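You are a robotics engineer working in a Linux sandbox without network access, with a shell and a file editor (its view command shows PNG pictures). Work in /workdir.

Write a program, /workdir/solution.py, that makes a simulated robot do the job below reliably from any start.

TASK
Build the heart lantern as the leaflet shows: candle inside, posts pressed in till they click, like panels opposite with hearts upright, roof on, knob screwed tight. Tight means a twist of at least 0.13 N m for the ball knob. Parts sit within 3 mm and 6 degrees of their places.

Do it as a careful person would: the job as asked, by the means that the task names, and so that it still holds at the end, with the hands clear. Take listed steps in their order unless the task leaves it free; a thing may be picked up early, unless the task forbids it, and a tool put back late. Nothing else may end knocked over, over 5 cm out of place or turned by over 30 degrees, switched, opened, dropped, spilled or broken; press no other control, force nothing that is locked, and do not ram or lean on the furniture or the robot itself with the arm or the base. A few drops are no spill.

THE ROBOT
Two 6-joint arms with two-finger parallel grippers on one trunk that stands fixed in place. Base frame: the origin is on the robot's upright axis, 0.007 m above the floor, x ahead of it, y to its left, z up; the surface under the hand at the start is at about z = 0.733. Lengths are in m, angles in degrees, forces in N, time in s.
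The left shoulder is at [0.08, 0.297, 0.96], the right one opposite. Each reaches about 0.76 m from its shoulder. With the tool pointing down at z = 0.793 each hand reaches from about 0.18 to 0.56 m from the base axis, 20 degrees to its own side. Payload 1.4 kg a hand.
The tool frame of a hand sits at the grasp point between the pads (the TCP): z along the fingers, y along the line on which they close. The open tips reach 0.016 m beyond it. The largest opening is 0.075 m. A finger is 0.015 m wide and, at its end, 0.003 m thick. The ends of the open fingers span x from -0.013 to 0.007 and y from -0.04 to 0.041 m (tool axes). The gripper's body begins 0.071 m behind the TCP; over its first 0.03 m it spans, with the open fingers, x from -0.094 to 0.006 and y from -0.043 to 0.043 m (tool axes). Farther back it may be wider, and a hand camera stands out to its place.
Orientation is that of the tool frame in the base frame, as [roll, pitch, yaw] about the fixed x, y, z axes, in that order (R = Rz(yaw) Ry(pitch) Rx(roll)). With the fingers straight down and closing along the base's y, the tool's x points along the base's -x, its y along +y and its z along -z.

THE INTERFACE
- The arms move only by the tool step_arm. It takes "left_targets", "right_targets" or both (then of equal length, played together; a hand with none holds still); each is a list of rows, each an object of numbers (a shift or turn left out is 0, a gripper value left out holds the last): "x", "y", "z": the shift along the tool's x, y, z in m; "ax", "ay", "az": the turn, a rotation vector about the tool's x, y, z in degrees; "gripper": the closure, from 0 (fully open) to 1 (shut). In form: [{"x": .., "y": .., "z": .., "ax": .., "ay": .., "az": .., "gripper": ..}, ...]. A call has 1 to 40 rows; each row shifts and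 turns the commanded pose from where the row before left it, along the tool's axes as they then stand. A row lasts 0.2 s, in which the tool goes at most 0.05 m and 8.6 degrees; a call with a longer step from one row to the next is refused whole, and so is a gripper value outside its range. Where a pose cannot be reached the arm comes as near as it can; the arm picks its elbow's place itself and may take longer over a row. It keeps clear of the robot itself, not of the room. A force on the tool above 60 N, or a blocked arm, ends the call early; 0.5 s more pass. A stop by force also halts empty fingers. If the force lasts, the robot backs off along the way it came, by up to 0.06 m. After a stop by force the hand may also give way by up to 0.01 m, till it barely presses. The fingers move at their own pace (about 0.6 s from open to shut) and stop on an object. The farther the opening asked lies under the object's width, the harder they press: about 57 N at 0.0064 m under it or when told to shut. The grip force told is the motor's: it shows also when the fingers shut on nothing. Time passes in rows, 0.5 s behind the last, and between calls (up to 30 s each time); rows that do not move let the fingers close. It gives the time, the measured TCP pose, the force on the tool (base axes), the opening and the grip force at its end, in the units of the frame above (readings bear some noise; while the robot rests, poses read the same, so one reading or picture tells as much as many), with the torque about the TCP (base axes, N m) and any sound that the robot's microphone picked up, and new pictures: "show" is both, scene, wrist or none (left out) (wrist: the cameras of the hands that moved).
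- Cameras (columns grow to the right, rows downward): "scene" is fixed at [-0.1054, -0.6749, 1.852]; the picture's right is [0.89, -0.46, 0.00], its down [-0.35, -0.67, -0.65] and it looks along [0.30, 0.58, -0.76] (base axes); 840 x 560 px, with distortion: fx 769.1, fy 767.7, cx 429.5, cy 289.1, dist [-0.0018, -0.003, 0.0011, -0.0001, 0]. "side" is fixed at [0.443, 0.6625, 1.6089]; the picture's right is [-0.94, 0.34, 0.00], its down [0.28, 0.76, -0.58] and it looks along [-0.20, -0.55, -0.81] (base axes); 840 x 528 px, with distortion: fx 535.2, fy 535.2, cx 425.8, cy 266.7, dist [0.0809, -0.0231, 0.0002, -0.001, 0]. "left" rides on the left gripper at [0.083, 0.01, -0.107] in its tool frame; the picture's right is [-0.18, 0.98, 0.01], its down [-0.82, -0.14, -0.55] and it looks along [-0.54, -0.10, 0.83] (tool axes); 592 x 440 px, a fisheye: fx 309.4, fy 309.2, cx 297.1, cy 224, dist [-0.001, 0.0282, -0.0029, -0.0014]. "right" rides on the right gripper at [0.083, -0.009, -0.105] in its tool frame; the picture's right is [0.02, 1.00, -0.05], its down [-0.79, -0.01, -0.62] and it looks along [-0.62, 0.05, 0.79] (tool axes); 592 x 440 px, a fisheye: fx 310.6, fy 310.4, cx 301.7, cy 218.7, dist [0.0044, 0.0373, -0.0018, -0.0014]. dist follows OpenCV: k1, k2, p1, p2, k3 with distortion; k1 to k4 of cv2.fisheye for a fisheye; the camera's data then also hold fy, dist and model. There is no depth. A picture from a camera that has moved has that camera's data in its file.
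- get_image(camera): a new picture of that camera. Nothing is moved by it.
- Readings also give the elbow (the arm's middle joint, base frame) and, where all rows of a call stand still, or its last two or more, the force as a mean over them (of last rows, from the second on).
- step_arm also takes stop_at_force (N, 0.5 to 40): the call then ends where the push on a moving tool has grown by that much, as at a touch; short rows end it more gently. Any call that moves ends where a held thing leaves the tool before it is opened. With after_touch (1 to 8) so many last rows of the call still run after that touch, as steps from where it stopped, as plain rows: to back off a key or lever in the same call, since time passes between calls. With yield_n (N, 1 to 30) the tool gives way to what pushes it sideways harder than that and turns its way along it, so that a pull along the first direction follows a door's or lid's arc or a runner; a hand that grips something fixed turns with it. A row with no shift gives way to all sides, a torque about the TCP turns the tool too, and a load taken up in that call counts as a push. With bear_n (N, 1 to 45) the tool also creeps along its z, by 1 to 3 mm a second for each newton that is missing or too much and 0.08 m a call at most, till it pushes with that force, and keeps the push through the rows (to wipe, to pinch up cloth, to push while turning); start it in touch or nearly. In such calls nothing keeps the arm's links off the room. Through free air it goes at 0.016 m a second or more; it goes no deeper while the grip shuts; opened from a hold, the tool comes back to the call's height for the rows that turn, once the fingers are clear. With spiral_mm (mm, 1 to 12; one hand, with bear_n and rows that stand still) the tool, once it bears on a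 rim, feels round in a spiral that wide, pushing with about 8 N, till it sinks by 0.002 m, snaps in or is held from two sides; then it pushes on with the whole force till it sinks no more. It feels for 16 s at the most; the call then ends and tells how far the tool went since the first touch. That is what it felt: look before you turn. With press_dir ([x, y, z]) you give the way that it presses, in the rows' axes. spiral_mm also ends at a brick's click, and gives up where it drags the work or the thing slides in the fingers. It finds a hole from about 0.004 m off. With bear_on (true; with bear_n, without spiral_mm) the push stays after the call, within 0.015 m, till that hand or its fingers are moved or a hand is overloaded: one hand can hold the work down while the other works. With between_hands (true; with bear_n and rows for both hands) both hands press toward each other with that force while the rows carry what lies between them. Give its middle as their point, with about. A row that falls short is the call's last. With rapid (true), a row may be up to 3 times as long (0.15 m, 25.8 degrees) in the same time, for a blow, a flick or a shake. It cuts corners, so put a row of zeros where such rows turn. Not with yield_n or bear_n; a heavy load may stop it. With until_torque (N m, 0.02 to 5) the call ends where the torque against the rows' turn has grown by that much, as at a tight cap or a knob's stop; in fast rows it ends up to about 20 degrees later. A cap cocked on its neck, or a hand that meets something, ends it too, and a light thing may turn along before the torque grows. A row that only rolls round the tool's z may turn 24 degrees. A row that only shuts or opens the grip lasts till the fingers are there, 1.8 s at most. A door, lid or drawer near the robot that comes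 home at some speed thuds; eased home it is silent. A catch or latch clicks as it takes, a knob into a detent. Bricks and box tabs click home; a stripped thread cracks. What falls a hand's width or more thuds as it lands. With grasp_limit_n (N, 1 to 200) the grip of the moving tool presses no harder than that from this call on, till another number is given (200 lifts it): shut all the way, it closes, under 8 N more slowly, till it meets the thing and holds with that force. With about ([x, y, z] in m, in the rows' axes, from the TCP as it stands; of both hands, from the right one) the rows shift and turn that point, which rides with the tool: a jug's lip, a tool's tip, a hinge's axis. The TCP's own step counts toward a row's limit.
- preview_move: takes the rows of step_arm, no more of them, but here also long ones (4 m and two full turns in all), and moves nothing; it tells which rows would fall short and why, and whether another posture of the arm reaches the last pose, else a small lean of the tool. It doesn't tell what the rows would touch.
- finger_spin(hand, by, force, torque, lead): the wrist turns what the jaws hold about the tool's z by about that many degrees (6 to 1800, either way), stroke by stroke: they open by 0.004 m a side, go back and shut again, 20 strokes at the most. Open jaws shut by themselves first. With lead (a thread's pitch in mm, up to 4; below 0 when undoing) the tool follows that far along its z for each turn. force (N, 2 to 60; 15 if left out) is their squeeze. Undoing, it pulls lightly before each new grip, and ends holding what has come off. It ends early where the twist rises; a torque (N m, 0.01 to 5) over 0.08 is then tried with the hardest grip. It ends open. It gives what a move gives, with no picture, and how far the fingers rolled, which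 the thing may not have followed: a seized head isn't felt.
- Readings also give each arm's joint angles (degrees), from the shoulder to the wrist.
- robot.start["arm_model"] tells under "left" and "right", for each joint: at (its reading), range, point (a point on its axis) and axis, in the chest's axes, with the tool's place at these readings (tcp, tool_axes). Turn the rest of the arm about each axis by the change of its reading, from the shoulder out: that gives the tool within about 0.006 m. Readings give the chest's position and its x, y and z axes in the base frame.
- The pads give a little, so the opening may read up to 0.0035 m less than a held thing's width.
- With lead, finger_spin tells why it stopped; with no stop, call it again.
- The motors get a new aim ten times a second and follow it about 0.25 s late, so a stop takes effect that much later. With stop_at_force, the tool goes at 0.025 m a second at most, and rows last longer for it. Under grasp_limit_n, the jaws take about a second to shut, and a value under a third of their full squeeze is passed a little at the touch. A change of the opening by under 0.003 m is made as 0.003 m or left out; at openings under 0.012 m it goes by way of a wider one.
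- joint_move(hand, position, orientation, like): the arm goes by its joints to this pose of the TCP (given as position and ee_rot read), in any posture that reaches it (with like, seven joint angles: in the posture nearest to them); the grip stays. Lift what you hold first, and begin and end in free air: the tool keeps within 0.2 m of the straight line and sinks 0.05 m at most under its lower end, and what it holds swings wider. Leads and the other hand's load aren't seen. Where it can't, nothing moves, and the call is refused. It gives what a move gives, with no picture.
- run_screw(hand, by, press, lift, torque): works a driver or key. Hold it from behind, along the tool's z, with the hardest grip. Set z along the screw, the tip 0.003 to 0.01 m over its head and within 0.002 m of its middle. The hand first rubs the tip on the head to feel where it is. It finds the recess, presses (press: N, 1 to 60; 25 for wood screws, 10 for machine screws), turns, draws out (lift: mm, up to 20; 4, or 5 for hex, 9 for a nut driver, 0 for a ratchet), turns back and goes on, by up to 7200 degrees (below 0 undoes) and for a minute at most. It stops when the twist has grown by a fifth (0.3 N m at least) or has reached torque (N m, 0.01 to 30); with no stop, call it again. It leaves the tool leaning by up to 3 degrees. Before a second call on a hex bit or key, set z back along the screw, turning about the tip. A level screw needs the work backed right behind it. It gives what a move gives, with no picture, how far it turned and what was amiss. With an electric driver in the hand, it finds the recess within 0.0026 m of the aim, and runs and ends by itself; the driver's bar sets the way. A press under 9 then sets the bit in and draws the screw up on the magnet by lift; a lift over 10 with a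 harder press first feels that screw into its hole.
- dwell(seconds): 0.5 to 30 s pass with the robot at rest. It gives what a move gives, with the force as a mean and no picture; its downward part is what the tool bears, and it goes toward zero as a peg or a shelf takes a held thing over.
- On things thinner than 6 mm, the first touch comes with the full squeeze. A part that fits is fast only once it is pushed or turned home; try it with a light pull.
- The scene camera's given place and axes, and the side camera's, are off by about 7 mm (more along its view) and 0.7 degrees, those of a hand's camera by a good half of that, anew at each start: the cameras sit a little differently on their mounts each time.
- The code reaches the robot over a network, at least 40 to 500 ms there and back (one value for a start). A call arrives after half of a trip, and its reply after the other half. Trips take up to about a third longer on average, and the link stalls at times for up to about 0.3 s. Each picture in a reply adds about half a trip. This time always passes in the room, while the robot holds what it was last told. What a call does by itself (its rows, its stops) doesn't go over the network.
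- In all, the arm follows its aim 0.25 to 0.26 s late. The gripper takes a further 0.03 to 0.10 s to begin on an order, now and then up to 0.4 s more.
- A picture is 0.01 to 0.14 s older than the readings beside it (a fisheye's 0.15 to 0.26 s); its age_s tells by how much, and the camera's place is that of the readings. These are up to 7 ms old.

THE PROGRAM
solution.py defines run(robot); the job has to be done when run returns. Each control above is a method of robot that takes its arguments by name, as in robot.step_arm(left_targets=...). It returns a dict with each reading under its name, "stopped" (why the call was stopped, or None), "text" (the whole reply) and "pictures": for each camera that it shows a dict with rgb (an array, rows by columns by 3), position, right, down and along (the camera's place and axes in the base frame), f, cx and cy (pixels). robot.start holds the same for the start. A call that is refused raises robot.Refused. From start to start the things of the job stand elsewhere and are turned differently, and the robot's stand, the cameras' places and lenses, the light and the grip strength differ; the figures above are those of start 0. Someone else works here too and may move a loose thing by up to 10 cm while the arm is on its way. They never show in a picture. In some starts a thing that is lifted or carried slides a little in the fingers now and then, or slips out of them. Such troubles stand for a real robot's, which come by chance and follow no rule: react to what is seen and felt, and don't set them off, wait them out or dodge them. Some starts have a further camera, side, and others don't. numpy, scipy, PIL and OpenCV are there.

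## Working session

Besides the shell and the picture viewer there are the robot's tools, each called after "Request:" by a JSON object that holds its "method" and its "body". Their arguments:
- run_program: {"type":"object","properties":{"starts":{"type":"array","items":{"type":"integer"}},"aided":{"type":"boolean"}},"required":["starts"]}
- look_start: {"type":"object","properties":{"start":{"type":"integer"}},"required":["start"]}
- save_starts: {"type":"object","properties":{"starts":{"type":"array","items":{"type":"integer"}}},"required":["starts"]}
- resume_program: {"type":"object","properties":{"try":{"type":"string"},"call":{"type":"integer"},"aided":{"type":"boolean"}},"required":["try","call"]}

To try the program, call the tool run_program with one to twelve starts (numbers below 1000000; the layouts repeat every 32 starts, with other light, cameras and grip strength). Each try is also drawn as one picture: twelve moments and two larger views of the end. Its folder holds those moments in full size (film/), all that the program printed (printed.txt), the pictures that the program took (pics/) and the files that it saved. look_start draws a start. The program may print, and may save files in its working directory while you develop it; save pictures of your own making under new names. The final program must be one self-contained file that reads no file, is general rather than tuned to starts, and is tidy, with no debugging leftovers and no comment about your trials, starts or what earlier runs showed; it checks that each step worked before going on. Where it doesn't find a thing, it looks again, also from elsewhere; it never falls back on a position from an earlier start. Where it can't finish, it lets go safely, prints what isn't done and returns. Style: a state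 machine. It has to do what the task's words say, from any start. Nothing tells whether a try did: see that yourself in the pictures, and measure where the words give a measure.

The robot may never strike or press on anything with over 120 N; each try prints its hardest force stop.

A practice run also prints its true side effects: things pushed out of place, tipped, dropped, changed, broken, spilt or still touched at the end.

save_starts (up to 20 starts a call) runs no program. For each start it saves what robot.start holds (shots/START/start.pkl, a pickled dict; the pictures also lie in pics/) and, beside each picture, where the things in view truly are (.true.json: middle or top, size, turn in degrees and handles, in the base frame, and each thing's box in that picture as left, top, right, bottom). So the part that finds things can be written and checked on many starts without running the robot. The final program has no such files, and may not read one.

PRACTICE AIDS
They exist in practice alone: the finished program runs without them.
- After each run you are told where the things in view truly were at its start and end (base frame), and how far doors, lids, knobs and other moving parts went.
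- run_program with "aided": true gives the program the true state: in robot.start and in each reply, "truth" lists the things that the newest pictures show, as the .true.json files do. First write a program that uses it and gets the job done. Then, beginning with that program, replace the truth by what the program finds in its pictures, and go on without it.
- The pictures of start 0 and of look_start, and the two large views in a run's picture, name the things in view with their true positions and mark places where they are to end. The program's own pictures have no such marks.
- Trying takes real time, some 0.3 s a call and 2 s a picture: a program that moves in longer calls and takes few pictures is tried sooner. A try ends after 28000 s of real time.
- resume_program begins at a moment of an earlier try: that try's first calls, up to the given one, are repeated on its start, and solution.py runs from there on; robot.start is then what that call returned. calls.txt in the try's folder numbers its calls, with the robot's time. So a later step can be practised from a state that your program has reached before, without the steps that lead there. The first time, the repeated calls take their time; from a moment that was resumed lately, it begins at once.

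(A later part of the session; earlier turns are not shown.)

```bash
cd /workdir && cat src/70_job.py
```

```text
# ---------------------------------------------------------------- the job

# Where the left hand surveys the table from (the right one mirrors it): x, y, z, heading, tilt, roll.
LOOKOUTS = ((0.26, 0.30, 1.00, 0, 4, 0), (0.33, 0.42, 0.99, -40, 22, 15), (0.46, 0.30, 0.99, -15, 22, -25),
            (0.44, 0.16, 0.98, -60, 20, 35), (0.36, 0.03, 1.00, -35, 18, -30), (0.24, 0.06, 0.98, 10, 8, -35),
            (0.27, 0.17, 1.03, -35, 12, 0), (0.27, 0.30, 1.00, -40, 28, 0))
# How the left hand holds the knob up to be looked at, and from where it looks at it in the other hand.
SHOWINGS = ((0.43, 0.01, 1.15, -38, 85, 90), (0.43, 0.01, 1.15, -90, 85, 0), (0.43, 0.01, 1.15, -38, 85, -90))
ONLOOK = (0.43, 0.09, 1.18, -80, 75, 0)
LOOKOUT_SCATTER = (0.03, 0.04, 0.01, 15, 5, 15)
# Twists as the wrist reads them, its friction included (N m): the knob runs freely below the first; it is
# tight at the last, or when it has taken more than the second over STRAINED_TURN degrees.
FREE_TWIST, FIRM_TWIST, TIGHT_TWIST = 0.15, 0.22, 0.31
STRAINED_TURN = 25
MOST_SETBACKS, MOST_STEPS = 10, 40
SINK = 2.5 * MM  # a part that sinks this far below the mouth of its place has gone in
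STAGES = np.array([17, 50, 200]) * MM  # the depths at which it is checked on its way down


class Job:
    """The state machine: each state is a method that does one stage of the work and returns the next state."""

    def __init__(self, robot):
        self.arms = [Arm(name, robot.start) for name in ("left", "right")]
        self.world = World(self.arms)
        self.mover = Mover(robot, self.world)
        self.planner = Planner(self.world, self.mover)
        self.step = self.stroke = None
        self.strokes = self.strained = 0
        self.knob_rolled = False
        self.setbacks = []
        self.handled = []

    def tour(self):
        """Pictures of the whole table from the free hands; after a setback they are taken from elsewhere."""
        world, moments = self.world, []
        self.mover.rest_both(max(self.arms, key=lambda arm: arm.reading[1, 3] * arm.side))
        for arm in self.arms:
            self.mover.slacken(arm)
            for lookout in () if world.load(arm) else LOOKOUTS:
                tool = arm.stance(*(lookout + RANDOM.uniform(-1, 1, 6) * LOOKOUT_SCATTER * bool(self.setbacks)))
                for height in (0, 0.08):
                    with contextlib.suppress(NoWay):
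                        self.mover.travel(arm, raised(tool, height), TRAVEL_ROOM * bool(world.known()))
                        moments.append(self.mover.snapshot(arm))
                        break
            self.mover.rest(arm)
        return moments

    def review(self, moments):
        """Finds anew what is not where it was; a lost part that has been handled is looked for on the base first."""
        world = self.world
        world.confirm(moments)
        for parts in (world.kind(*shapes) for shapes in ORDER):
            for part in parts:
                if part.pose is None and part in self.handled:
                    world.find_on_base(part, moments, self.planner.free_seats(parts))
        world.find_loose(moments)
        for part in self.undone():
            if part.holder is world.base:
                self.check_seat(part)

    def look(self, *parts):
        """Looks with both hand cameras; the parts and what they stand on have to be about where they were."""
        watched = {}
        for part in [part.holder for part in parts if isinstance(part.holder, Part)] + list(parts):
            turns = part.shape is not KNOB
            if part.holder in self.arms:
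                watched[part] = spread((1, 0.1, 1), np.multiply((0.1, 1, 0.1), turns), -part.pose[:3, 3])
            elif part.shape in CARRIERS:
                watched[part] = spread((1.5, 1.5, 0.1), (0.01, 0.01, 1))
            else:
                watched[part] = spread((0.5 if part.holder else 1) * np.array([1, 1, 0.5]),
                                       (part.shape.wobble, part.shape.wobble, 1.5 * turns))
        missing = self.world.update(self.mover.snapshot(*self.arms), watched)
        if missing:
            raise Setback(f"the {missing[0].shape.name} is not where it was")

    def look_at_work(self):
        self.look(*[self.world.base] * (self.step.place.seat is not None), self.step.part)

    def holds(self, arm, part):
        return -2.8 < arm.gap / MM - HANDLING[part.shape].width * self.world.scale < 2

    def shut(self, arm, part):
        self.mover.grip(arm, 0)
        say('   gap', arm.gap, round(HANDLING[part.shape].width * self.world.scale, 1), ROBOT.last[arm.name+'_finger_force'])
        if not self.holds(arm, part):
            raise Setback(f"the fingers did not close on the {part.shape.name}")

    def lower(self):
        """Lowers a part that has entered its place by stages; tells whether it follows."""
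        step = self.step
        for height in np.unique(np.maximum(step.place.depth - STAGES, 0))[::-1]:
            self.mover.slide(step.part, step.goal(height), LIGHT_TOUCH)
            if height:
                self.look_at_work()
            say('   down', mmdeg(offset(step.goal(height), self.world.place(step.part))).round(1))
            if offset(step.goal(height), self.world.place(step.part))[2] > 4 * MM:
                return False
        return True

    def check_seat(self, part):
        """A part on the base counts as seated only if it is seen to be down and level in one of its places."""
        middle = pose(Z * HANDLING[part.shape].grip * MM / 2)
        part.seat = None
        for place in self.planner.seats(part.shape):
            misses = offset(place.frame @ like_turns(part.shape) @ middle, part.pose @ middle)
            aside, above, tilt = length(misses[0, :2]), misses[0, 2], lean(part.pose)
            aside < 0.03 and say('   SITS', mmdeg(misses[length(misses[:, 3:]).argmin()]))
            down = above < 3 * MM and tilt < 6 and length(misses[:, 3:]).min() < 15 * DEG
            if aside < 7 * MM and (down or part.clicked()):
                part.seat = place.seat
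                if part.shape in PANELS:
                    part.pose = place.frame

    def knob_gap(self):
        roof, knob = self.world.kind(ROOF, KNOB)
        return (inverse(roof.pose) @ knob.pose)[2, 3] - ROOF_TOP * self.world.scale * MM

    def undone(self):
        return [part for shapes in ORDER for part in self.world.kind(*shapes) if part.seat is None or not part.fast]

    def onward(self):
        """The state that goes on with a part in the hand."""
        return self.show_knob if self.knob_rolled and self.undone() == self.world.kind(KNOB) else self.line_up

    # -- states

    def survey(self):
        world, moments = self.world, self.tour()
        if world.board is None:
            for arm in self.arms:
                calibrate_camera(arm, [moment.pictures[0] for moment in moments if moment.pictures[0].arm is arm])
            world.calibrate(moments)
            world.find_loose(moments)
        else:
            self.review(moments)
        knob, = world.kind(KNOB)
        if self.setbacks or knob.pose is None or world.board.distance(knob.pose[None, :3, 3]) > 4 * MM:
            self.knob_rolled = True
        say('SURVEY', round(self.world.scale, 3), [(p.shape.name, round(p.score, 2)) for p in self.world.parts[1:] if np.isscalar(p.score) and p.score < .5])
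        return self.choose

    def choose(self):
        world, planner, undone = self.world, self.planner, self.undone()
        held = world.load(self.arms[0]) or world.load(self.arms[1])
        if not undone:
            return self.finish
        if len(self.setbacks) > MOST_SETBACKS or len(self.handled) > MOST_STEPS:
            self.step = held and planner.parking_step(held)
            return self.line_up if self.step else self.finish
        for part in undone:
            if part.pose is None and (part.shape is not KNOB or part is undone[0]):
                raise Setback(f"the {part.shape.name} is not in sight")
        slack = next((part for part in undone if part.seat is not None), None)
        if held and self.step.place.seat is None:
            return self.line_up
        if slack and slack.shape is KNOB:
            return self.set_on
        step = planner.palm_step(slack) if slack else None
        if undone[0].shape is CANDLE and not held:
            step = planner.opening_step(self.handled.count(world.base) < 3)
        shapes, = (shapes for shapes in ORDER if (held or undone[0]).shape in shapes)
        self.step = step or planner.next_step(world.kind(*shapes))
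        self.handled.append(self.step.part)
        return self.onward() if held else self.reach

    def reach(self):
        step, mover = self.step, self.mover
        mover.clicked = False
        mover.grip(step.arm, step.opening)
        mover.travel(step.arm, step.source(step.hover))
        self.look(step.part)
        return self.take

    def take(self):
        step, mover, world = self.step, self.mover, self.world
        arm, part = step.arm, step.part
        mover.approach(arm, step.source(step.hover), 2 * MM)
        for _ in range(3):
            mover.approach(arm, step.source(), 1.2 * MM)
            self.look(part)
            slip = offset(pose(), inverse(world.hand(arm)) @ step.source())
            say('   slip', mmdeg(slip).round(1))
            if length(slip[:3] * (0.6, 1, 0.6)) < 2 * MM:
                break
        self.shut(arm, part)
        if step.handling is PALM:
            return self.press
        held, stand = nudged(pose(), slip * (1, 0, 1, 0, 1, 0)) @ inverse(step.grasp), part.holder
        turns = np.multiply((0.4, 1, 0.5), part.shape is not KNOB)
        world.put(part, held, spread((1, 0.4, 1), turns, -held[:3, 3]), arm)
        if part.shape is POST or stand is world.base:
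            mover.slide(part, raised(world.place(part), step.clear))
        else:
            mover.lift(arm, step.clear)
        self.look(*filter(None, (stand, part)))
        return self.onward()

    def show_knob(self):
        """Turns a knob that may have rolled before the other hand's camera, to see where its hole is."""
        mover, arm, knob, moments = self.mover, self.step.arm, self.step.part, []
        other = mover.other(arm)
        for showing in SHOWINGS:
            mover.travel(arm, arm.stance(*showing))
            if not moments:
                mover.travel(other, other.stance(*ONLOOK))
            moments.append(mover.snapshot(*self.arms))
        mover.rest(other)
        self.world.find_hole(knob, moments)
        self.step = self.planner.next_step([knob])
        return self.line_up

    def line_up(self):
        step, mover = self.step, self.mover
        depth = step.place.depth
        mover.travel(step.arm, step.tool(depth + HOVER))
        tools = step.tool(np.array([depth + HOVER, 0, depth]))
        if step.part.shape is KNOB:
            tools = np.r_[step.goal() @ turned(Z, (-30, -FIRST_STROKE)) @ inverse(step.part.pose), tools]
        mover.watch(step.arm, carry(step.goal(depth), step.corners), tools)
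        self.look_at_work()
        mover.approach(step.arm, step.tool(depth + 8 * MM), 1.5 * MM, step.part.pose[:3, 3])
        self.look_at_work()
        return self.insert if depth else self.set_down

    def insert(self):
        """Feels the part into its place. Where it does not go in, it is lined up anew, and in the end taken anew."""
        step, mover = self.step, self.mover
        part, depth, aside = step.part, step.place.depth, np.zeros(3)
        for _ in range(8):
            mover.slide(part, pose(aside) @ step.goal(depth - SINK), LIGHT_TOUCH)
            miss = offset(step.goal(depth), self.world.place(part))
            say('   PECK', mmdeg(miss).round(1))
            if miss[2] < -SINK and self.lower():
                fastenings = {} if step.place.seat is None else {POST: self.press, KNOB: self.start_thread}
                return fastenings.get(part.shape, self.release)
            aside[:2] -= 0.4 * miss[:2]
            mover.slide(part, step.goal(depth + 8 * MM))
            self.look_at_work()
        parking = step.place.seat is not None and self.planner.parking_step(part)
        if not parking:
            raise Setback(f"the {part.shape.name} does not go in")
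        self.step = parking
        return self.line_up

    def set_down(self):
        self.mover.slide(self.step.part, self.step.goal(), LIGHT_TOUCH)
        return self.release

    def press(self):
        """Presses a post down ever harder till it clicks, or till the arm can do no more and is stopped."""
        step, mover, world = self.step, self.mover, self.world
        arm, other, touch = step.arm, mover.other(step.arm), step.arm.reading
        force = 3
        with contextlib.suppress(Setback):
            while (not mover.clicked and force < step.handling.push
                   and mover.bearable(arm, touch, [force + 3], mover.arm_boxes(other, other.angles))):
                mover.follow(arm, world.command_for(arm, touch, force + np.arange(1, 4)))
                force += 3
                say('      ', force, arm.force, mmdeg(offset(touch, arm.reading)).round(1))
            if not mover.clicked and step.handling is PALM:
                mover.shake_along(arm, world.command_for(arm, touch, np.full(10, force - 2)), 0.8)
            say('   pressed', force, mover.clicked)
            mover.follow(arm, world.command_for(arm, touch, np.arange(force, 2, -3)))
        if not mover.clicked and step.handling is PALM:
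            mover.shunned.append(step.source())
        return self.release

    def start_thread(self):
        step, world = self.step, self.world
        tools = step.goal() @ turned(Z, -np.arange(0, FIRST_STROKE + 1, 3)) @ inverse(step.part.pose)
        self.mover.follow(step.arm, world.command_for(step.arm, world.reading_for(step.arm, tools), 1.5))
        return self.release

    def release(self):
        step, mover, world = self.step, self.mover, self.world
        arm, part = step.arm, step.part
        mover.follow(arm, [arm.reading] * 2)
        seated = step.place.seat is not None
        frame = step.goal() if seated and part.shape in RACKS else world.place(part)
        if part.shape in (BASE, KNOB):
            axis, middle = rotate(frame, part.axis), pose(Z * KNOB_MIDDLE * world.scale * MM)
            frame = (pose((*(frame @ middle)[:2, 3], (step.goal() @ middle)[2, 3])) @ inverse(middle)
                     @ turned(Z, heading(frame)))
            part.axis = axis @ frame[:3, :3] if axis[2] < np.cos(25 * DEG) else Z
        if seated:
            world.put(part, inverse(world.base.pose) @ frame, spread(1, part.shape is not KNOB), world.base)
        else:
            world.settle(part, frame)
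        mover.grip(arm, step.opening)
        mover.lift(arm, step.hover + 0.01)
        part.fast |= part.shape is POST and mover.clicked
        self.look_at_work()
        if seated:
            self.check_seat(part)
        if step.handling is PALM:
            part.fast |= part.pose[2, 3] < (BASE_TOP - TENON + 0.2) * world.scale * MM
        mover.rest_both(mover.other(arm))
        return self.choose

    def set_on(self):
        knob, = self.world.kind(KNOB)
        arm, grasp, sweep = self.stroke = self.planner.stroke(knob)
        frame, handling = self.world.place(knob), HANDLING[KNOB]
        self.mover.grip(arm, handling.opening(self.world.scale))
        self.mover.travel(arm, raised(frame @ grasp, handling.hover * MM))
        self.mover.watch(arm, carry(frame, compass(4) * 0.015), frame @ turned(Z, np.linspace(-sweep, 0, 7)) @ grasp)
        self.look(*self.world.kind(ROOF, KNOB))
        self.strokes = self.strained = 0
        return self.screw

    def screw(self):
        """One clockwise stroke of the knob. Near the end it goes in short strides and holds the lantern down."""
        mover, world = self.mover, self.world
        (arm, grasp, sweep), (roof, knob) = self.stroke, world.kind(ROOF, KNOB)

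        def readings(angles):
            return world.reading_for(arm, world.place(knob) @ turned(Z, -np.asarray(angles)) @ grasp)

        mover.approach(arm, world.place(knob) @ grasp, 1.5 * MM)
        self.look(roof, knob)
        say('   knob on roof', (inverse(roof.pose) @ knob.pose)[:3, 3] / world.scale / MM - Z * ROOF_TOP, 'base', heading(world.base.pose).round(1))
        mover.approach(arm, world.place(knob) @ grasp, 1 * MM)
        self.shut(arm, knob)
        free_pace = (15, 1.5) if self.knob_gap() > 2 * MM else (6, 4)
        angle, twist, tight = 0, 0, False
        say_twist()
        while angle < sweep and not tight:
            free = twist < FREE_TWIST
            stride, force = free_pace if free else (3, 5)
            way = np.linspace(angle, min(angle + stride, sweep), 4)
            mover.follow(arm, world.command_for(arm, readings(way[1:]), force))
            angle, twist = way[-1], abs(arm.torque[2])
            self.strained += np.ptp(way) * (twist > FIRM_TWIST and not free)
            tight = twist > TIGHT_TWIST or self.strained > STRAINED_TURN
            say_twist(arm.torque[2])
        say('   twist', *TWISTS)
        mover.follow(arm, [arm.reading] * 2)
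        mover.grip(arm, HANDLING[KNOB].opening(world.scale))
        self.strokes += 1
        if tight:
            return self.inspect
        if self.strokes * sweep > 3600:
            raise Setback("the knob turns but does not tighten")
        mover.follow(arm, readings(np.linspace(angle, 0, int(angle / 6) + 2)))
        return self.screw

    def inspect(self):
        """Looks whether the knob that has stopped turning is down on the roof."""
        mover, world = self.mover, self.world
        arm, (roof, knob) = self.stroke[0], world.kind(ROOF, KNOB)
        mover.lift(arm, HANDLING[KNOB].hover * MM)
        self.look(roof, knob)
        say('   knob on roof', (inverse(roof.pose) @ knob.pose)[:3, 3] / world.scale / MM - Z * ROOF_TOP, 'base', heading(world.base.pose).round(1))
        if self.knob_gap() > 3 * MM:
            raise Setback("the knob jams short of the roof")
        knob.fast = True
        mover.rest_both(mover.other(arm))
        return self.choose

    def recover(self):
        """Gets both hands up and clear, so that the table can be surveyed anew."""
        world, mover = self.world, self.mover
        world.surveyed = False
        for arm in self.arms:
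            part = world.load(arm)
            if part and self.holds(arm, part) and not mover.clicked:
                mover.rise(arm)
            else:
                part and say('DROPPED', part.shape.name, arm.gap)
                mover.let_go(arm)
        return self.survey

    def finish(self):
        """Leaves the hands empty and clear, and tells what is not done."""
        for stage, arm in itertools.product((self.mover.sink, self.mover.let_go, self.mover.rest_both), self.arms):
            with contextlib.suppress(Setback):
                stage(arm)
        for part in self.undone():
            print(f"Not done: the {part.shape.name} is not {'in its place' if part.seat is None else 'fast'}.")
        say('FINISH', len(self.undone()))


def run(robot):
    job = Job(robot)
    state = job.survey
    while state:
        try:
            state = state()
        except Setback as setback:
            print(f"Setback: {setback}.")
            job.setbacks.append(setback)
            state = job.recover if len(job.setbacks) <= MOST_SETBACKS + 3 else job.finish
```

```bash
cd /workdir && cat src/20_arm.py && sed -n 185,200p runs/040_start2032/calls.txt | cut -c1-260
```

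```text
# ---------------------------------------------------------------- arms

FULL_GAP = 0.075
# A finger's cross sections in tool axes (mm): z, far edge x, near edge x, thickness.
FINGER = np.array([(14.5, -7.5, 6, 3), (7, -13.5, 6, 4), (-2, -20.5, 6.5, 5.5), (-12, -27, 7, 7.5),
                   (-24, -35, 8, 12), (-37, -47, 9, 17), (-49, -62, 10, 21), (-62, -95, 11, 23)])
# Balls that fill the gripper's body and motor (mm): x, y, z, radius.
BODY = np.r_[grid((-84, -57, -31, -4), (-33, -11, 11, 33), (-76,), (13,)),
             grid((-44,), (0,), (-102, -136, -170), (32,)), grid((-80,), (-7, 7), (-93,), (15,))]
LINK_RADII = np.r_[np.full(9, 48), 39, 39] * MM
# What is unknown about an arm: each joint's zero and gain, the wrist's sag and slack under
# load, the shoulder's pose and the tool's pose.
ERROR_MEAN = np.r_[np.zeros(12), 0.4, 0.3, 0.2, 0.04, 0.04, 0, 0, 0, 0, 0, -0.9 * DEG, np.zeros(7)]
ERROR_SIZE = np.r_[0.4, 0.5, 0.7, 2, 1.5, 2, np.full(6, 0.08), np.full(3, 0.4), np.full(3, 0.1),
                   np.diag(spread((8, 2.5, 3), (0.2, 0.5, 0.3))), np.diag(spread(2, (0.3, 0.3, 1.3)))]
STIFFNESS = np.array([80, 80, 80, 10, 10, 10]) * DEG  # N m for each degree that a joint trails its command
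LEAST_ELBOW = 40  # an arm that is stretched further strays far from its readings
JOINT_PLAY = np.array([0.12, 0.05, 0.06, 0.1, 0.1, 0.1])


class Arm:
    """One arm: its kinematics, its bulk, its camera, and how it stands now."""

    def __init__(self, name, start):
        model, joints, chest = start["arm_model"][name], [0, 1, 3, 4, 5, 6], np.array(start["chest position"])
        self.name = name
        self.side = 1 if name == "left" else -1
        self.rest = np.array(model["at"])[joints]
        self.limits = np.array(model["range"])[joints]
        self.pivots = np.array(model["point"])[joints] + chest
        self.axes = unit(np.array(model["axis"])[joints])
        self.tool = pose(model["tcp"] + chest, Rotation.from_matrix(np.transpose(model["tool_axes"])).as_rotvec())
        along = np.linalg.lstsq(self.axes[4:].T, self.pivots[5] - self.pivots[4], rcond=None)[0]
        self.pivots[4:] = self.pivots[4] + along[0] * self.axes[4]
        self.pivots[0, 2] = self.pivots[1, 2]
        self.wrist = carry(inverse(self.tool), self.pivots[4:5])[0]
        self.lengths = length(np.diff(self.pivots[:5], axis=0))
        plain = self.plain_angles(self.tool)[0]
        self.signs = np.sign(self.plain_angles(self.forward(self.rest + 1))[0] - plain)
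        self.zeros = self.rest - self.signs * plain
        self.read(start)
        self.command = self.reading
        camera = start["pictures"][name]
        view = Rotation.from_matrix(np.transpose([camera["right"], camera["down"], camera["along"]]))
        self.mount = inverse(self.reading) @ pose(camera["position"], view.as_rotvec())
        self.lens = Lens(camera)
        self.play = np.zeros(6)

    def read(self, reply):
        turn = Rotation.from_euler("xyz", reply[self.name + "_ee_rot"], degrees=True)
        self.reading = pose(reply[self.name + "_position"], turn.as_rotvec())
        self.angles = self.solve(self.reading)[0]
        self.gap = reply[self.name + "_finger_gap"]
        self.force = np.array(reply[self.name + "_wrist_force"])
        self.torque = np.array(reply[self.name + "_moment"])

    def stance(self, x, y, z, yaw, tilt, roll):
        """A tool pose that is given for the left arm and mirrored for the right one."""
        return pose((x, y * self.side, z)) @ pointing(yaw * self.side, tilt) @ turned(Z, roll * self.side)

    def links(self, angles):
        """How each link has moved from the rest posture."""
        turns = pose(self.pivots, self.axes * (angles - self.rest)[..., None] * DEG) @ pose(-self.pivots)
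        return list(itertools.accumulate(np.moveaxis(turns, -3, 0), np.matmul))

    def forward(self, angles):
        return self.links(angles)[-1] @ self.tool

    def plain_angles(self, tool):
        """The joint angles counted from the upright, and how far the wrist lies out of reach."""
        shoulder, upper, fore, hand = self.lengths
        wrist = tool[..., :3, :3] @ self.wrist + tool[..., :3, 3] - self.pivots[0]
        swing = np.arctan2(wrist[..., 1], wrist[..., 0])
        cos, sin = np.cos(swing)[..., None], np.sin(swing)[..., None]
        outward = tool[..., 0, :3] * cos + tool[..., 1, :3] * sin
        across = tool[..., 1, :3] * cos - tool[..., 0, :3] * sin
        pitch = np.arctan2(outward[..., 2], -tool[..., 2, 2])
        out = length(wrist[..., :2]) - shoulder - hand * np.sin(pitch)
        up = wrist[..., 2] + hand * np.cos(pitch)
        span = np.hypot(out, up)
        bend = np.arccos(np.clip((span ** 2 - upper ** 2 - fore ** 2) / (2 * upper * fore), -1, 1))
        lift = np.arctan2(out, up) - np.arctan2(fore * np.sin(bend), upper + fore * np.cos(bend))
        angles = [swing, lift, bend, np.pi - pitch - lift - bend, np.arcsin(np.clip(across[..., 2], -1, 1)),
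                  np.arctan2(across[..., 0], across[..., 1])]
        return np.stack(angles, -1) / DEG, np.maximum(span - upper - fore, 0)

    def solve(self, tool):
        """The joint angles for a tool pose, and how many degrees they keep from their limits."""
        plain, beyond = self.plain_angles(tool)
        angles = plain * self.signs + self.zeros
        room = np.minimum(angles - self.limits[:, 0], self.limits[:, 1] - angles)
        room[..., 2] = np.minimum(room[..., 2] - 15, angles[..., 2] - LEAST_ELBOW) - beyond / MM
        return angles, room.min(-1)

    def true_pose(self, angles, errors, play=0.0):
        """Where the tool is when the joints read these angles."""
        links = self.links(angles)
        weight = carry(links[-1] @ self.tool, np.array([[-0.042, 0, -0.12]]))
        load = np.concatenate([9.8 * np.cross(weight - carry(links[j], self.pivots[j:j + 1]),
                                              rotate(links[j], self.axes[j:j + 1]))[..., 2] for j in (3, 4, 5)], -1)
        zero, gain, sag, slack, stand, mount = np.split(errors, [6, 12, 15, 18, 24], -1)
        bent = angles + play + zero + gain * (angles - self.rest) / 50
        bent[..., 3:] += sag * load + slack * np.tanh(load / 0.03)
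        shoulder = nudged(pose(self.pivots[0]), stand) @ pose(-self.pivots[0])
        return shoulder @ self.forward(bent) @ pose(mount[..., :3], mount[..., 3:])

    def hand_balls(self, gap):
        """Balls (x, y, z, radius in tool axes) that fill the fingers, the body and the camera."""
        balls = [(x, side * (gap / MM + thick) / 2, z, thick / 2) for z, far, near, thick in FINGER
                 for x in np.linspace(far + thick / 2, near - thick / 2, 4 + (z < -60)) for side in (1, -1)]
        camera = self.mount[:3, 3] / MM + (2, 0, -16)
        rod = np.linspace((-5, 0, -125, 9), (*camera, 9), 5)
        return np.r_[balls, BODY, rod, [(*camera + y * Y, 17) for y in (-8, 8)]] * MM

    def link_centres(self, angles):
        """Points along the upper arm, the forearm, and the wrist with its motor."""
        rows = [np.linspace(self.pivots[j + 1], self.pivots[j], count, endpoint=False) for j, count in ((1, 3), (2, 5))]
        rows.append(self.pivots[4] + np.outer((0, 0.058, 0.082), self.axes[4] * self.side))
        return np.concatenate([carry(link, points) for link, points in zip(self.links(angles)[1:], rows)], -2)

    def boxes(self, angles, tool, gap, pad=0.0):
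        solids = [((-95, -44, -113), (7, 44, -70)), ((-72, -28, -190), (-16, 28, -113))]
        for (z, far, near, thick), end in zip(FINGER[1::2], np.r_[16, FINGER[1::2, 0]]):
            solids += [((far, side * gap / MM / 2, z), (near, side * (gap / MM / 2 + thick), end)) for side in (1, -1)]
        camera = self.mount[:3, 3] / MM
        solids += [(camera - (14, 15, 31), camera + (17, 15, 1)), ((-16, -10, -132), (camera[0], 10, -120))]
        boxes = [Box(tool, *np.multiply(solid, MM), pad) for solid in solids]
        return boxes + [Box(pose(centre), *np.outer((-0.7, 0.7), np.full(3, radius)), pad + 0.2 * radius)
                        for centre, radius in zip(self.link_centres(angles), LINK_RADII)]
185 407.0 s step_arm
186 408.4 s step_arm
187 409.9 s step_arm
188 411.4 s step_arm
189 412.8 s step_arm
190 414.3 s step_arm
191 415.8 s step_arm
192 417.7 s step_arm
193 418.9 s joint_move
194 420.1 s step_arm
195 421.7 s step_arm
196 427.2 s step_arm
197 428.5 s dwell
198 428.8 s get_image
199 429.3 s get_image
200 431.1 s step_arm
```

```bash
cd /workdir && export OMP_NUM_THREADS=1 OPENBLAS_NUM_THREADS=1 && cat dev/rd.py && python3 dev/rd.py 040_start2032 left "range(188,200)" | cut -c1-220; cat dev/hook.py | head -120
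```

```text
import sys; sys.path.insert(0,'/workdir/dev')
from cmp import *
L=calls('runs/'+sys.argv[1]); h=sys.argv[2]
for i in eval(sys.argv[3]):
    n,k,r=L[i]
    if n!='get_image': print(i,n,len(k.get(h+'_targets',[])),r[h+'_position'],r[h+'_ee_rot'],r[h+'_wrist_force'],r[h+'_finger_gap'],r[h+'_joint angles'])
188 step_arm 0 [0.2667, 0.4138, 1.0137] [-179.8, 11.9, -148.7] [1.0, -1.3, -0.5] 0.0587 [-29.1, -8.8, 0.0, 104.1, 72.8, 90.3, 2.2]
189 step_arm 0 [0.2667, 0.4138, 1.0137] [-179.8, 11.9, -148.7] [-0.3, -0.9, -0.4] 0.0587 [-29.1, -8.8, 0.0, 104.1, 72.8, 90.3, 2.2]
190 step_arm 0 [0.2666, 0.4138, 1.0137] [-179.8, 11.9, -148.6] [0.4, 0.7, -0.8] 0.0587 [-29.1, -8.8, 0.0, 104.1, 72.8, 90.3, 2.2]
191 step_arm 0 [0.2667, 0.4138, 1.0137] [-179.8, 11.9, -148.7] [0.1, 0.2, -0.6] 0.0587 [-29.1, -8.8, 0.0, 104.1, 72.8, 90.3, 2.2]
192 step_arm 0 [0.2671, 0.4134, 1.0136] [-179.7, 11.9, -148.8] [0.0, 0.4, 0.1] 0.0587 [-29.0, -8.7, 0.0, 104.1, 72.7, 90.2, 2.2]
193 joint_move 0 [0.267, 0.4136, 1.0136] [-179.8, 11.9, -148.7] [0.4, -0.2, -0.3] 0.0587 [-29.0, -8.7, 0.0, 104.1, 72.7, 90.2, 2.2]
194 step_arm 0 [0.267, 0.4136, 1.0136] [-179.8, 11.9, -148.7] [-1.1, 0.3, -0.2] 0.0587 [-29.0, -8.7, 0.0, 104.1, 72.7, 90.2, 2.2]
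195 step_arm 0 [0.267, 0.4136, 1.0136] [-179.8, 11.9, -148.7] [0.1, 0.3, 0.3] 0.0587 [-29.0, -8.7, 0.0, 104.1, 72.7, 90.2, 2.2]
196 step_arm 0 [0.267, 0.4136, 1.0136] [-179.8, 11.9, -148.7] [-0.4, 0.0, -0.4] 0.0587 [-29.0, -8.7, 0.0, 104.1, 72.7, 90.2, 2.2]
197 dwell 0 [0.267, 0.4136, 1.0136] [-179.8, 11.9, -148.7] [0.8, 0.6, 0.8] 0.0587 [-29.0, -8.7, 0.0, 104.1, 72.7, 90.2, 2.2]
# ======== development only
import pickle, os, time, io, traceback
cv2.setNumThreads(1)
np.set_printoptions(precision=2,suppress=True,linewidth=200)
_G=globals()
class _P(pickle.Pickler):
    def persistent_id(s,o):
        if isinstance(o,Rec): return 'ROBOT'
        if isinstance(o,Shape) or (isinstance(o,type) and o.__module__==Job.__module__ and _G.get(o.__name__) is o):
            return [k for k,v in _G.items() if v is o][0]
class _U(pickle.Unpickler):
    def persistent_load(s,k): return _G.get(k)
def dump(o,f):
    with open(f,'wb') as h: _P(h).dump(o)
def load(f): return _U(open(f,'rb')).load()
def say(*a):
    import re
    t=' '.join(map(str,a)); t=re.sub(r'-?0\.(?!\d)','0',re.sub(r'(?<=\S) +',' ',t).replace('[ ','[').replace(' ]',']'))
    with open('dbg.txt','a') as f: print(ROBOT.n,t,file=f)
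class Rec:
    def __init__(s,robot):
        s.r=robot; s.start=robot.start; s.Refused=robot.Refused; s.n=0; s.f=open('log.pkl','wb'); s.truth=robot.start.get('truth'); s.keep('start',{},s.start)
    def keep(s,name,k,r):
        pickle.dump((name,k,{**r,'pictures':{c:{a:b for a,b in p.items() if a!='rgb'} for c,p in r.get('pictures',{}).items()}}),s.f); s.f.flush()
    def __getattr__(s,name):
        def f(**k):
            s.n+=1
            try: r=getattr(s.r,name)(**k)
            except s.Refused as e: say('REFUSED',name,e); s.keep(name,k,{}); raise
            s.keep(name,k,r); s.last=r
            if r.get('truth'): s.truth=r['truth']
            if r['stopped']: say('STOP',r['stopped'])
            for l in r['text'].split('\n'):
                if 'sound' in l or 'heard' in l or 'microph' in l: say('SOUND',l)
            return r
        return f
def overlay(world,moment,picture,z=2):
    cam=world.hand(picture.arm,moment)@picture.arm.mount; boxes=world.blockers(moment)
    im=cv2.resize(picture.rgb[:,:,::-1],None,fx=z,fy=z,interpolation=cv2.INTER_CUBIC)
    for part in world.known():
        P,D,ok=outline(part.shape.edges,world.scale,inverse(cam)@world.place(part,moment)); uv=picture.lens.pixels(P)
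        ok=ok&picture.lens.shows(P,uv)&(free_depth(boxes,cam[:3,3],rotate(cam,unit(P)))>length(P)-2*MM)
        for p in uv[ok]: cv2.circle(im,tuple((((p+.5)*z-.5)*16).astype(int)),12,(0,255,255) if part.holder else (0,255,0),-1,cv2.LINE_AA,4)
    return im
def mmdeg(v): return np.r_[v[:3]/MM,v[3:]/DEG].round(2)
_run=run
def run(robot):
    _G['ROBOT']=Rec(robot)
    try: _G['_run'](ROBOT)
    except Exception: say(traceback.format_exc()); print(traceback.format_exc()[-600:])
_update=World.update
def _upd(self,moment,watched):
    old={p:p.pose for p in watched}
    r=_update(self,moment,watched); os.makedirs('dbg',exist_ok=True)
    if 'ROBOT' in _G:
        cv2.imwrite(f'dbg/{ROBOT.n:03d}.jpg',np.hstack([overlay(self,moment,p) for p in moment.pictures]),[1,88])
        say('  look',*[f"{p.shape.name} {np.array(p.score)} {mmdeg(offset(old[p],p.pose)).round(1)}" for p in watched],'al',*[np.array(getattr(p,'aligned',())) for p in moment.pictures],'MISSING' if r else '')
        odd=[(p.shape.name,len(h),round(np.mean(h),2)) for p,h in self.hits.items() if len(h)>40 and np.mean(h)<.3 and p not in watched]
        if odd: say('  odd',odd)
    return r
World.update=_upd
def drive(job,state):
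    while state:
        job.state=state.__name__; os.makedirs('st',exist_ok=True); dump(job,f'st/{ROBOT.n:03d}_{state.__name__}.pkl'); say('STATE',state.__name__)
        try: state=state()
        except Setback as e:
            say('SETBACK',e); print('Setback',e); job.setbacks.append(str(e)); state=job.recover if len(job.setbacks)<=MOST_SETBACKS+3 else job.finish
def resume(f):
    job=load(f); ROBOT.n=int(os.path.basename(f).split('_')[0]); return job
TWISTS=[]
def say_twist(v=None):
    TWISTS.clear() if v is None else TWISTS.append(f'{v*100:.0f}')
```

```bash
cd /workdir && cat src/65_plan.py
```

```text
# ---------------------------------------------------------------- planning

ORDER = ((CANDLE,), (POST,), PANELS, (ROOF,), (KNOB,))
HOVER = 0.025
WALL_TOP = BASE_TOP - TENON + POST_TOP
FIRST_STROKE = 60  # degrees by which the knob is turned onto its thread before it is let go
HOPELESS = -10.0  # the merit of a step that cannot be made; an easy one has about 0
DETOUR = 1.2  # the merit that setting a thing down on the way has to gain


class Handling:
    """How a kind of part is held and where it goes, in mm.

    grip: the height on the part at which the pads hold it; pad: the x and z of that point in tool
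    axes; width: what the fingers close on; slack: how much wider they open; hover: how far over its
    grasp the hand is clear of the part; clear: the lift that frees it from where it stands;
    tilts: how far the hand may lean on it, back and forward; seat: its first place in the base;
    count: its places, each a quarter turn on; depth: how far it slides into them; foot: the half
    size of what enters first; push: the force in N with which it may have to be pressed there;
    shortfalls: by how much less the fingers may reach over it where room is scarce.
    """

    def __init__(self, grip, pad, width, slack, hover, clear, tilts, seat=(0, 0, 0), count=1, depth=0, foot=(0, 0),
                 push=0, shortfalls=(0,)):
        self.grip, self.width, self.slack, self.hover, self.clear = grip, width, slack, hover, clear
        self.seat, self.count, self.depth, self.foot, self.push = seat, count, depth, foot, push
        self.tilts, self.shortfalls = grid(np.arange(tilts[0], tilts[1] + 1, 5), shortfalls).T
        self.pads = (np.outer(pad[0], X) + np.outer(pad[1] + self.shortfalls, Z)) * MM

    def opening(self, scale):
        return min((self.width * scale + self.slack) * MM, FULL_GAP)


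HANDLING = {
    BASE: Handling(RING_TOP - 1.5, (0.5, 13), 2 * RING_RADIUS, 20, 35, 20, (-15, 35), foot=(BASE_HALF, BASE_HALF)),
    CANDLE: Handling(42, (-3, 3), 44, 16, 68, 25, (-180, 175), (0, 0, BASE_TOP + 1), 1, 6, (16, 16),
                     shortfalls=(0, 10, 18)),
    POST: Handling(118, (-1, 0), 20, 18, 45, 30, (-120, 120), (SOCKET_SPAN, SOCKET_SPAN, BASE_TOP - TENON), 4, TENON,
                   (6, 6), push=21),
    PINK_PANEL: Handling(106, (0, 0), 4, 12, 42, 40, (-60, 60), (0, SOCKET_SPAN, BASE_TOP), 4, WALL_TOP - BASE_TOP,
                         (44, 2), shortfalls=(0, 8)),
    ROOF: Handling(54, (-2, 6), 36, 22, 45, 25, (-20, 45), (0, 0, WALL_TOP - SKIRT), 1, SKIRT, (66, 66)),
    KNOB: Handling(KNOB_MIDDLE, (-2.5, 7.5), 30, 18, 42, 25, (-180, 175), (0, 0, WALL_TOP - SKIRT + THREAD_TOP), 1,
                   STUD_TOP - THREAD_TOP, (8, 8)),
}
HANDLING[GREY_PANEL] = HANDLING[PINK_PANEL]
# A knob that has rolled is set down with the hand leaning otherwise than when it was taken.
ROLLING = copy.copy(HANDLING[KNOB])
# A post that slides in the pads before it clicks is held with its top against the palm.
PALM_TILTS = np.arange(5, 46, 5) * DEG
PALM = Handling(POST_TOP, (-8 - 36 * np.tan(PALM_TILTS), 10 * np.sin(PALM_TILTS) - 63), 20, 20, 95, 0, (5, 45), push=51)


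def like_turns(shape):
    """The turns about a part's axis that leave it looking the same."""
    return turned(Z, np.arange(0, 360, shape.period or 15))


class Place:
    """Where a part is to go: a numbered seat (its pose counts from the base), or a spot on the table."""

    def __init__(self, frame, depth=0.0, seat=None):
        self.frame, self.depth, self.seat = frame, depth, seat


class Step:
    """One part's way to a place; grasp is the tool's pose on the part."""

    def __init__(self, world, part, arm, grasp, place, merit, handling):
        self.world, self.part, self.arm, self.handling = world, part, arm, handling
        self.grasp, self.place, self.merit = grasp, place, merit
        self.width, self.opening = handling.width * world.scale * MM, handling.opening(world.scale)
        self.hover = handling.hover * MM
        self.clear = (handling.clear + handling.depth * (part.holder is world.base)) * MM
        self.corners = grid((1, -1), (1, -1), (0,)) * (*handling.foot, 0) * world.scale * MM

    def source(self, height=0.0):
        """The tool's pose this high over its grasp. A post is turned square to its socket, where it would jam askew."""
        part = self.part
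        skew = (heading(part.pose) + 45) % 90 - 45 if part.shape is POST and part.holder else 0
        return withdrawn(self.world.place(part) @ turned(Z, -skew) @ self.grasp, height)

    def goal(self, height=0.0):
        """The part's pose when it is this high over its place."""
        return raised(self.world.locate(self.place), height)

    def tool(self, height=0.0):
        """The tool's pose that takes the held part there."""
        return self.goal(height) @ inverse(self.part.pose)


class Planner:
    """Chooses arms, grasps and places that can be reached with room to spare."""

    def __init__(self, world, mover):
        self.world, self.mover = world, mover

    def grasps(self, part, handling):
        """The tool's poses on a part, by turn and tilt. A part that is held keeps its grasp."""
        grasps = pose(Z * handling.grip * self.world.scale * MM) @ pointing(0, handling.tilts) @ pose(-handling.pads)
        if part.holder in self.world.arms and handling is HANDLING[part.shape]:
            grasps[:] = inverse(part.pose)
        return like_turns(part.shape)[:, None] @ grasps

    def ease(self, part, frame, rise=0.0, boxes=(), handling=None):
        """By arm, turn and tilt: how easily a hand holds the part at this pose, and gets clear above it."""
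        world, handling = self.world, handling or HANDLING[part.shape]
        grasps = self.grasps(part, handling)
        tools, middle = (frame @ grasps).reshape(-1, 4, 4), (frame @ pose(Z * handling.grip * MM))[:3, 3]
        boxes = self.mover.obstacles(but=[part]) + list(boxes)
        eases = np.full((2, len(tools)), HOPELESS)
        for ease, arm in zip(eases, world.arms):
            balls = arm.hand_balls(handling.opening(world.scale))
            balls = balls[balls[:, 2] < handling.pads[0, 2] - 8 * MM] if part.shape in (BASE, KNOB) else balls
            alive = np.flatnonzero((lean(tools) > 115) & (arm.solve(tools)[1] > -12))
            ease[alive] = 0
            for tool in self.mover.shunned:
                ease[alive] -= 1.5 * (length(offset(tool, tools) * (25, 25, 5, 6, 6, 6))[alive] < 1)
            for height in (max(handling.hover * MM, rise + HOVER), 0):
                if len(alive):
                    lifted = withdrawn(tools[alive], height)
                    angles, margins = arm.solve(world.reading_for(arm, lifted, rounds=1))
                    room, within = np.full(len(alive), -1.0), margins > (-1 if height > handling.hover * MM else 2)
                    room[within] = self.mover.room(arm, angles[within], balls, boxes, lifted[within])
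                    here = (-np.maximum(1 - margins / 12, 0) ** 2 - 0.8 * np.maximum(2 - margins, 0)
                            - 2 * np.maximum(1 - room / 0.012, 0) ** 2 - 4 * (room < MM))
                    hidden = PLATFORM.depth(middle, (lifted @ arm.mount)[:, :3, 3] - middle) < 1
                    ease[alive] = np.where(room > -SLACK, np.minimum(ease[alive], here) - 0.4 * hidden, HOPELESS)
                    alive = alive[room > -SLACK]
        return eases.reshape(2, *grasps.shape[:2])

    def pick_ease(self, part, boxes=()):
        """The same where the part is now."""
        world, handling = self.world, HANDLING[part.shape]
        if part.holder not in world.arms:
            return self.ease(part, world.place(part), handling.depth * MM * (part.holder is world.base), boxes)
        eases = np.full((2, *self.grasps(part, handling).shape[:2]), HOPELESS)
        eases[world.arms.index(part.holder), 0] = 0
        return eases

    def place_ease(self, part, place, boxes=(), handling=None):
        """The same at a place, with the turning or pressing that is to be done there."""
        frame, handling = self.world.locate(place), handling or HANDLING[part.shape]
        eases = self.ease(part, frame, place.depth, boxes, handling)
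        if place.seat is not None and part.shape is KNOB:
            strokes = np.minimum.accumulate([np.roll(eases, count, 1) for count in range(10)])
            return strokes[FIRST_STROKE // 15] + 0.1 * strokes.mean(0)
        if place.seat is not None and handling.push:
            tools = frame @ self.grasps(part, handling)
            for arm, ease in zip(self.world.arms, eases):
                alive = ease > HOPELESS
                for share in (0.55, 0.7, 0.85, 1) if alive.any() else ():
                    bearable = self.mover.bearable(arm, tools[alive], share * handling.push)
                    ease[alive] -= 0.015 * handling.push * ~bearable
            if handling is not PALM:
                eases += 2 * max(self.place_ease(part, Place(place.frame, 0, place.seat), boxes, PALM).max(), -3)
        return eases

    def step(self, part, pick, place, ease, handling=None):
        """The best step for a part, given how easily it is picked and how easily it is placed."""
        handling = handling or HANDLING[part.shape]
        merits = pick.max(1) + ease.max(1) - np.minimum(((handling.tilts - 15) / 60) ** 2, 1) - handling.shortfalls / 25
        side, tilt = np.unravel_index(merits.argmax(), merits.shape)
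        first, second = pick[side, :, tilt].argmax(), ease[side, :, tilt].argmax()
        place = Place(place.frame @ like_turns(part.shape)[second - first], place.depth, place.seat)
        return Step(self.world, part, self.world.arms[side], self.grasps(part, handling)[first, tilt], place,
                    max(merits.max(), HOPELESS), handling)

    def palm_step(self, post):
        place = Place(post.pose, 0, post.seat)
        ease = self.place_ease(post, place, handling=PALM) - (PALM.tilts / 50) ** 2
        step = self.step(post, ease, place, ease, PALM)
        if step.merit == HOPELESS:
            raise Setback("no arm can press the post with its palm")
        say('PLAN palm', step.arm.name, 'seat', place.seat, 'tilt', round(180 - lean(step.grasp)), round(step.merit, 2))
        return step

    def seats(self, shape):
        handling, size = HANDLING[shape], self.world.scale * MM
        return [Place(turned(Z, 90 * seat) @ pose(np.multiply(handling.seat, size)), handling.depth * size, seat)
                for seat in range(handling.count)]

    def free_seats(self, parts):
        return [place for place in self.seats(parts[0].shape) if all(part.seat != place.seat for part in parts)]

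    def schemes(self, parts, picks, crowded=False):
        """Each way to share out the free seats among the loose parts, like parts opposite, as a list of steps.

        If crowded, each seat is rated as if it were the last one to be filled.
        """
        world, places, steps = self.world, self.free_seats(parts), {}
        loose = [part for part in parts if part.seat is None]
        for place in places:
            boxes = [box for other in places if crowded and other is not place
                     for box in world.part_boxes(loose[0], world.locate(other))]
            ease = self.place_ease(loose[0], place, boxes)
            steps.update({(part, place.seat): self.step(part, picks[part], place, ease) for part in loose})
        for seats in itertools.permutations(place.seat for place in places):
            shapes = {part.seat: part.shape for part in parts} | {seat: part.shape for part, seat in zip(loose, seats)}
            if all(shapes[seat] is shapes[(seat + 2) % len(parts)] for seat in seats):
                yield [steps[pair] for pair in zip(loose, seats)]

    def free_spots(self, parts, radius, count, boxes=()):
        """Spots on the board near the robot, some way apart, with this much room from the boxes and all other parts."""
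        world = self.world
        spots = TABLE + Z * world.level
        inside = world.board.half[:2] - np.abs(carry(world.board.inward, spots)[:, :2])
        spots = spots[(inside.min(1) > radius) & (spots[:, 0] > 0.2 + radius)]
        boxes = [*boxes] + [world.part_boxes(other, world.place(other))[0]
                            for other in world.known() if other not in parts]
        room = np.min([box.distance(spots * (1, 1, 0) + Z * box.frame[2, 3]) for box in boxes], 0) - radius
        spots, room = spots[room > 0.025], room[room > 0.025]
        chosen = []
        for spot in spots[np.argsort(length(spots[:, :2] - (0.35, 0.05)) - 2 * np.minimum(room, 0.07))]:
            if len(chosen) < count and all(length(spot - other) > 0.06 for other in chosen):
                chosen.append(spot)
        return chosen

    def prospects(self, picks):
        """The summed merit of all steps, with the base where it is now taken to be."""
        total = 0
        for shapes in ORDER:
            parts = self.world.kind(*shapes)
            if parts[0] not in picks:
                continue
            schemes = self.schemes(parts, picks, crowded=POST in shapes)
            merit = max(sum(step.merit for step in scheme) for scheme in schemes)
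            if len(parts) == 1 and merit < -DETOUR:
                merit = max(merit, self.place_ease(parts[0], self.seats(shapes[0])[0]).max() - DETOUR)
            total += merit
        return total

    def base_step(self):
        """A step that takes the empty base to where it is much easier to build on, or None. The knob may give way."""
        world, base, (knob,) = self.world, self.world.base, self.world.kind(KNOB)
        picks = {part: self.pick_ease(part) for part in world.known() if part.shape in HANDLING}
        best, best_merit = None, self.prospects(picks) + 2 * DETOUR
        say('PROSPECTS', round(best_merit - 2 * DETOUR, 1))
        radius, poses = 1.2 * BASE_HALF * world.scale * MM, (base.pose, knob.pose)
        spots = [(spot, 0) for spot in self.free_spots([base], radius, 5)]
        spots += [(spot, 2 * DETOUR) for spot in self.free_spots([base, knob], radius, 2)]
        for (spot, cost), yaw in itertools.product(spots, (0, 22.5, 45, 67.5)):
            if best_merit < -DETOUR - cost:
                place = Place(pose(spot) @ turned(Z, yaw))
                base.pose, knob.pose = place.frame, None
                step = self.step(base, picks[base], place, self.place_ease(base, place))
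                merit = 3 * step.merit + self.prospects(picks) - cost
                if merit > best_merit:
                    best, best_merit = step, merit
        base.pose, knob.pose = poses
        say('   best', round(best_merit, 1))
        return best

    def slots(self, part):
        """The places in the rack for this kind of part."""
        rack, size = self.world.rack(part), self.world.scale * MM
        if rack is None:
            return []
        pitch, floor, depth = (60, 9, TENON) if part.shape is POST else (55, 8, 20)
        frames = rack.pose @ pose(grid(np.arange(-1.5, 2) * pitch, (0,), (floor,)) * size) @ turned(Z, 90)
        return [Place(frame, depth * size) for frame in frames]

    def urgency(self, part):
        """First comes a part that is held, then one astray on the base, then a panel that a jolt would topple."""
        if part.holder in (*self.world.arms, self.world.base):
            return 100 if part.holder is self.world.base else 200
        slotted = any(length((slot.frame - self.world.place(part))[:3, 3]) <= 0.015 for slot in self.slots(part))
        return 2 * (part.shape in PANELS and not slotted)

    def resting_places(self, part, boxes=()):
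        """Where a part can be set down to be taken anew."""
        if part.shape in RACKS:
            others = [other for other in self.world.known() if other not in (part, self.world.rack(part))]
            return [slot for slot in self.slots(part)
                    if all(length((slot.frame - self.world.place(other))[:3, 3]) > 0.02 for other in others)]
        radius = 0.095 if part.shape in (BASE, ROOF) else 0.035
        return [Place(pose(spot) @ turned(Z, yaw)) for spot in self.free_spots([part], radius, 8, boxes)
                for yaw in range(0, part.shape.period or 1, 30)]

    def detour(self, part, seat, least_merit, boxes=()):
        """The best step to a resting place from which the part gets to its seat, if both together have that merit."""
        loose = Part(part.shape, None) if part.holder in self.world.arms else part
        best, pick, final = None, self.pick_ease(part), self.place_ease(loose, seat)
        for place in self.resting_places(part, boxes):
            step = self.step(part, pick, place, self.place_ease(part, place, boxes))
            merit = step.merit + self.step(loose, self.place_ease(loose, place, boxes), place, final).merit
            if merit > least_merit:
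                best, least_merit = step, merit
        return best

    def opening_step(self, base_may_move):
        """A step that readies the table before the building begins, or None.

        The base goes to a better spot if there is one, and before that the roof or the knob comes
        out of a corner that the lantern would close off.
        """
        world, size = self.world, self.world.scale * MM
        base_step = self.base_step() if base_may_move else None
        stand = base_step.goal() if base_step else world.base.pose
        lantern = [Box(stand, np.multiply((-70, -70, 0), size), np.multiply((70, 70, WALL_TOP), size), 0.015)]
        for part in world.kind(ROOF, KNOB):
            seat, = self.seats(part.shape)
            if part.pose is not None:
                in_the_way = base_step and lantern[0].distance(world.place(part)[None, :3, 3]) < 0.01
                later = HOPELESS if in_the_way else self.pick_ease(part, lantern).max()
                step = later < -DETOUR and self.detour(part, Place(stand @ seat.frame), later + DETOUR / 2, lantern)
                if step or in_the_way:
                    step and say('PLAN', part.shape.name, step.arm.name, 'seat', None, 'tilt', round(180 - lean(step.grasp)), round(step.merit, 2))
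                    return step
            lantern += world.part_boxes(part, stand @ seat.frame)
        return base_step

    def parking_step(self, part):
        """A step that sets a held part down out of the way, or None."""
        steps = [self.step(part, self.pick_ease(part), place, self.place_ease(part, place))
                 for place in self.resting_places(part)]
        return max((step for step in steps if step.merit > HOPELESS), key=lambda step: step.merit, default=None)

    def righting_step(self, knob):
        """A step that sets a rolled knob down with its hole turned as far toward the table as the hand can lean."""
        pick, grasps, holds = self.pick_ease(knob), self.grasps(knob, HANDLING[KNOB]), self.grasps(knob, ROLLING)
        leans = np.arccos(np.clip(knob.axis @ grasps[..., :3, :3] @ holds[0, :, 2, :3].T, -1, 1)) / DEG
        steps = []
        for place in self.resting_places(knob):
            ease = self.place_ease(knob, place, handling=ROLLING)
            merits = pick[..., None] + ease.max(1)[:, None, None] - leans / 30 + 10 * np.mean(ease > -1) - 1
            side, turn, first, last = np.unravel_index(merits.argmax(), merits.shape)
            frame = raised(place.frame, MM) @ holds[ease[side, :, last].argmax(), last] @ inverse(grasps[turn, first])
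            steps.append(Step(self.world, knob, self.world.arms[side], grasps[turn, first], Place(frame), merits.max(),
                              HANDLING[KNOB]))
        best = max(steps, key=lambda step: step.merit, default=None)
        if best is None or best.merit <= HOPELESS:
            raise Setback("no arm can turn the knob upright")
        say('RIGHTING', best.arm.name, best.goal()[:2, 3], 'tilt', round(180 - lean(best.grasp)), round(180 - lean(best.goal() @ best.grasp)), rotate(best.goal(), knob.axis), round(best.merit, 2))
        return best

    def stroke(self, knob):
        """The arm, and the tool's poses on the knob, for the longest easy clockwise stroke."""
        ease, tilts = self.ease(knob, self.world.place(knob)), HANDLING[KNOB].tilts
        runs = np.minimum.accumulate([np.roll(ease, count, 1) for count in range(13)])
        merits = runs + np.log(np.arange(13) + 0.01)[:, None, None, None] - np.abs(tilts - 11) / 10
        count, side, first, tilt = np.unravel_index(merits.argmax(), merits.shape)
        say('STROKE', side, 15 * count, tilts[tilt], runs[count, side, first, tilt])
        return self.world.arms[side], self.grasps(knob, HANDLING[KNOB])[first, tilt], 15 * count

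    def next_step(self, parts):
        """The easiest next step for parts of one kind, such that the others can follow."""
        if parts[0].axis[2] < np.cos(15 * DEG):
            return self.righting_step(*parts)
        world, options = self.world, []
        picks = late_picks = {part: self.pick_ease(part) for part in parts if part.seat is None}
        if len(picks) > 1:
            boxes = [box for place in self.free_seats(parts) for box in world.part_boxes(parts[0], world.locate(place))]
            late_picks = {part: picks[part] if part.holder is world.base else self.pick_ease(part, boxes)
                          for part in picks}
        for now, last in zip(self.schemes(parts, picks), self.schemes(parts, late_picks, crowded=len(picks) > 1)):
            total = sum(step.merit for step in now + last)
            options += [(total + step.merit - late.merit + self.urgency(step.part)
                         + HOPELESS * (step.merit == HOPELESS), step) for step, late in zip(now, last)]
        best = max(options, key=lambda option: option[0])[1]
        part = best.part
        if best.merit < -DETOUR:
            best = self.detour(part, best.place, best.merit + DETOUR) or best
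        if best.merit == HOPELESS:
            raise Setback(f"no arm can bring the {part.shape.name} to its place")
        say('PLAN', part.shape.name, best.arm.name, 'seat', best.place.seat, 'tilt', round(180 - lean(best.grasp)), round(best.merit, 2))
        return best
```

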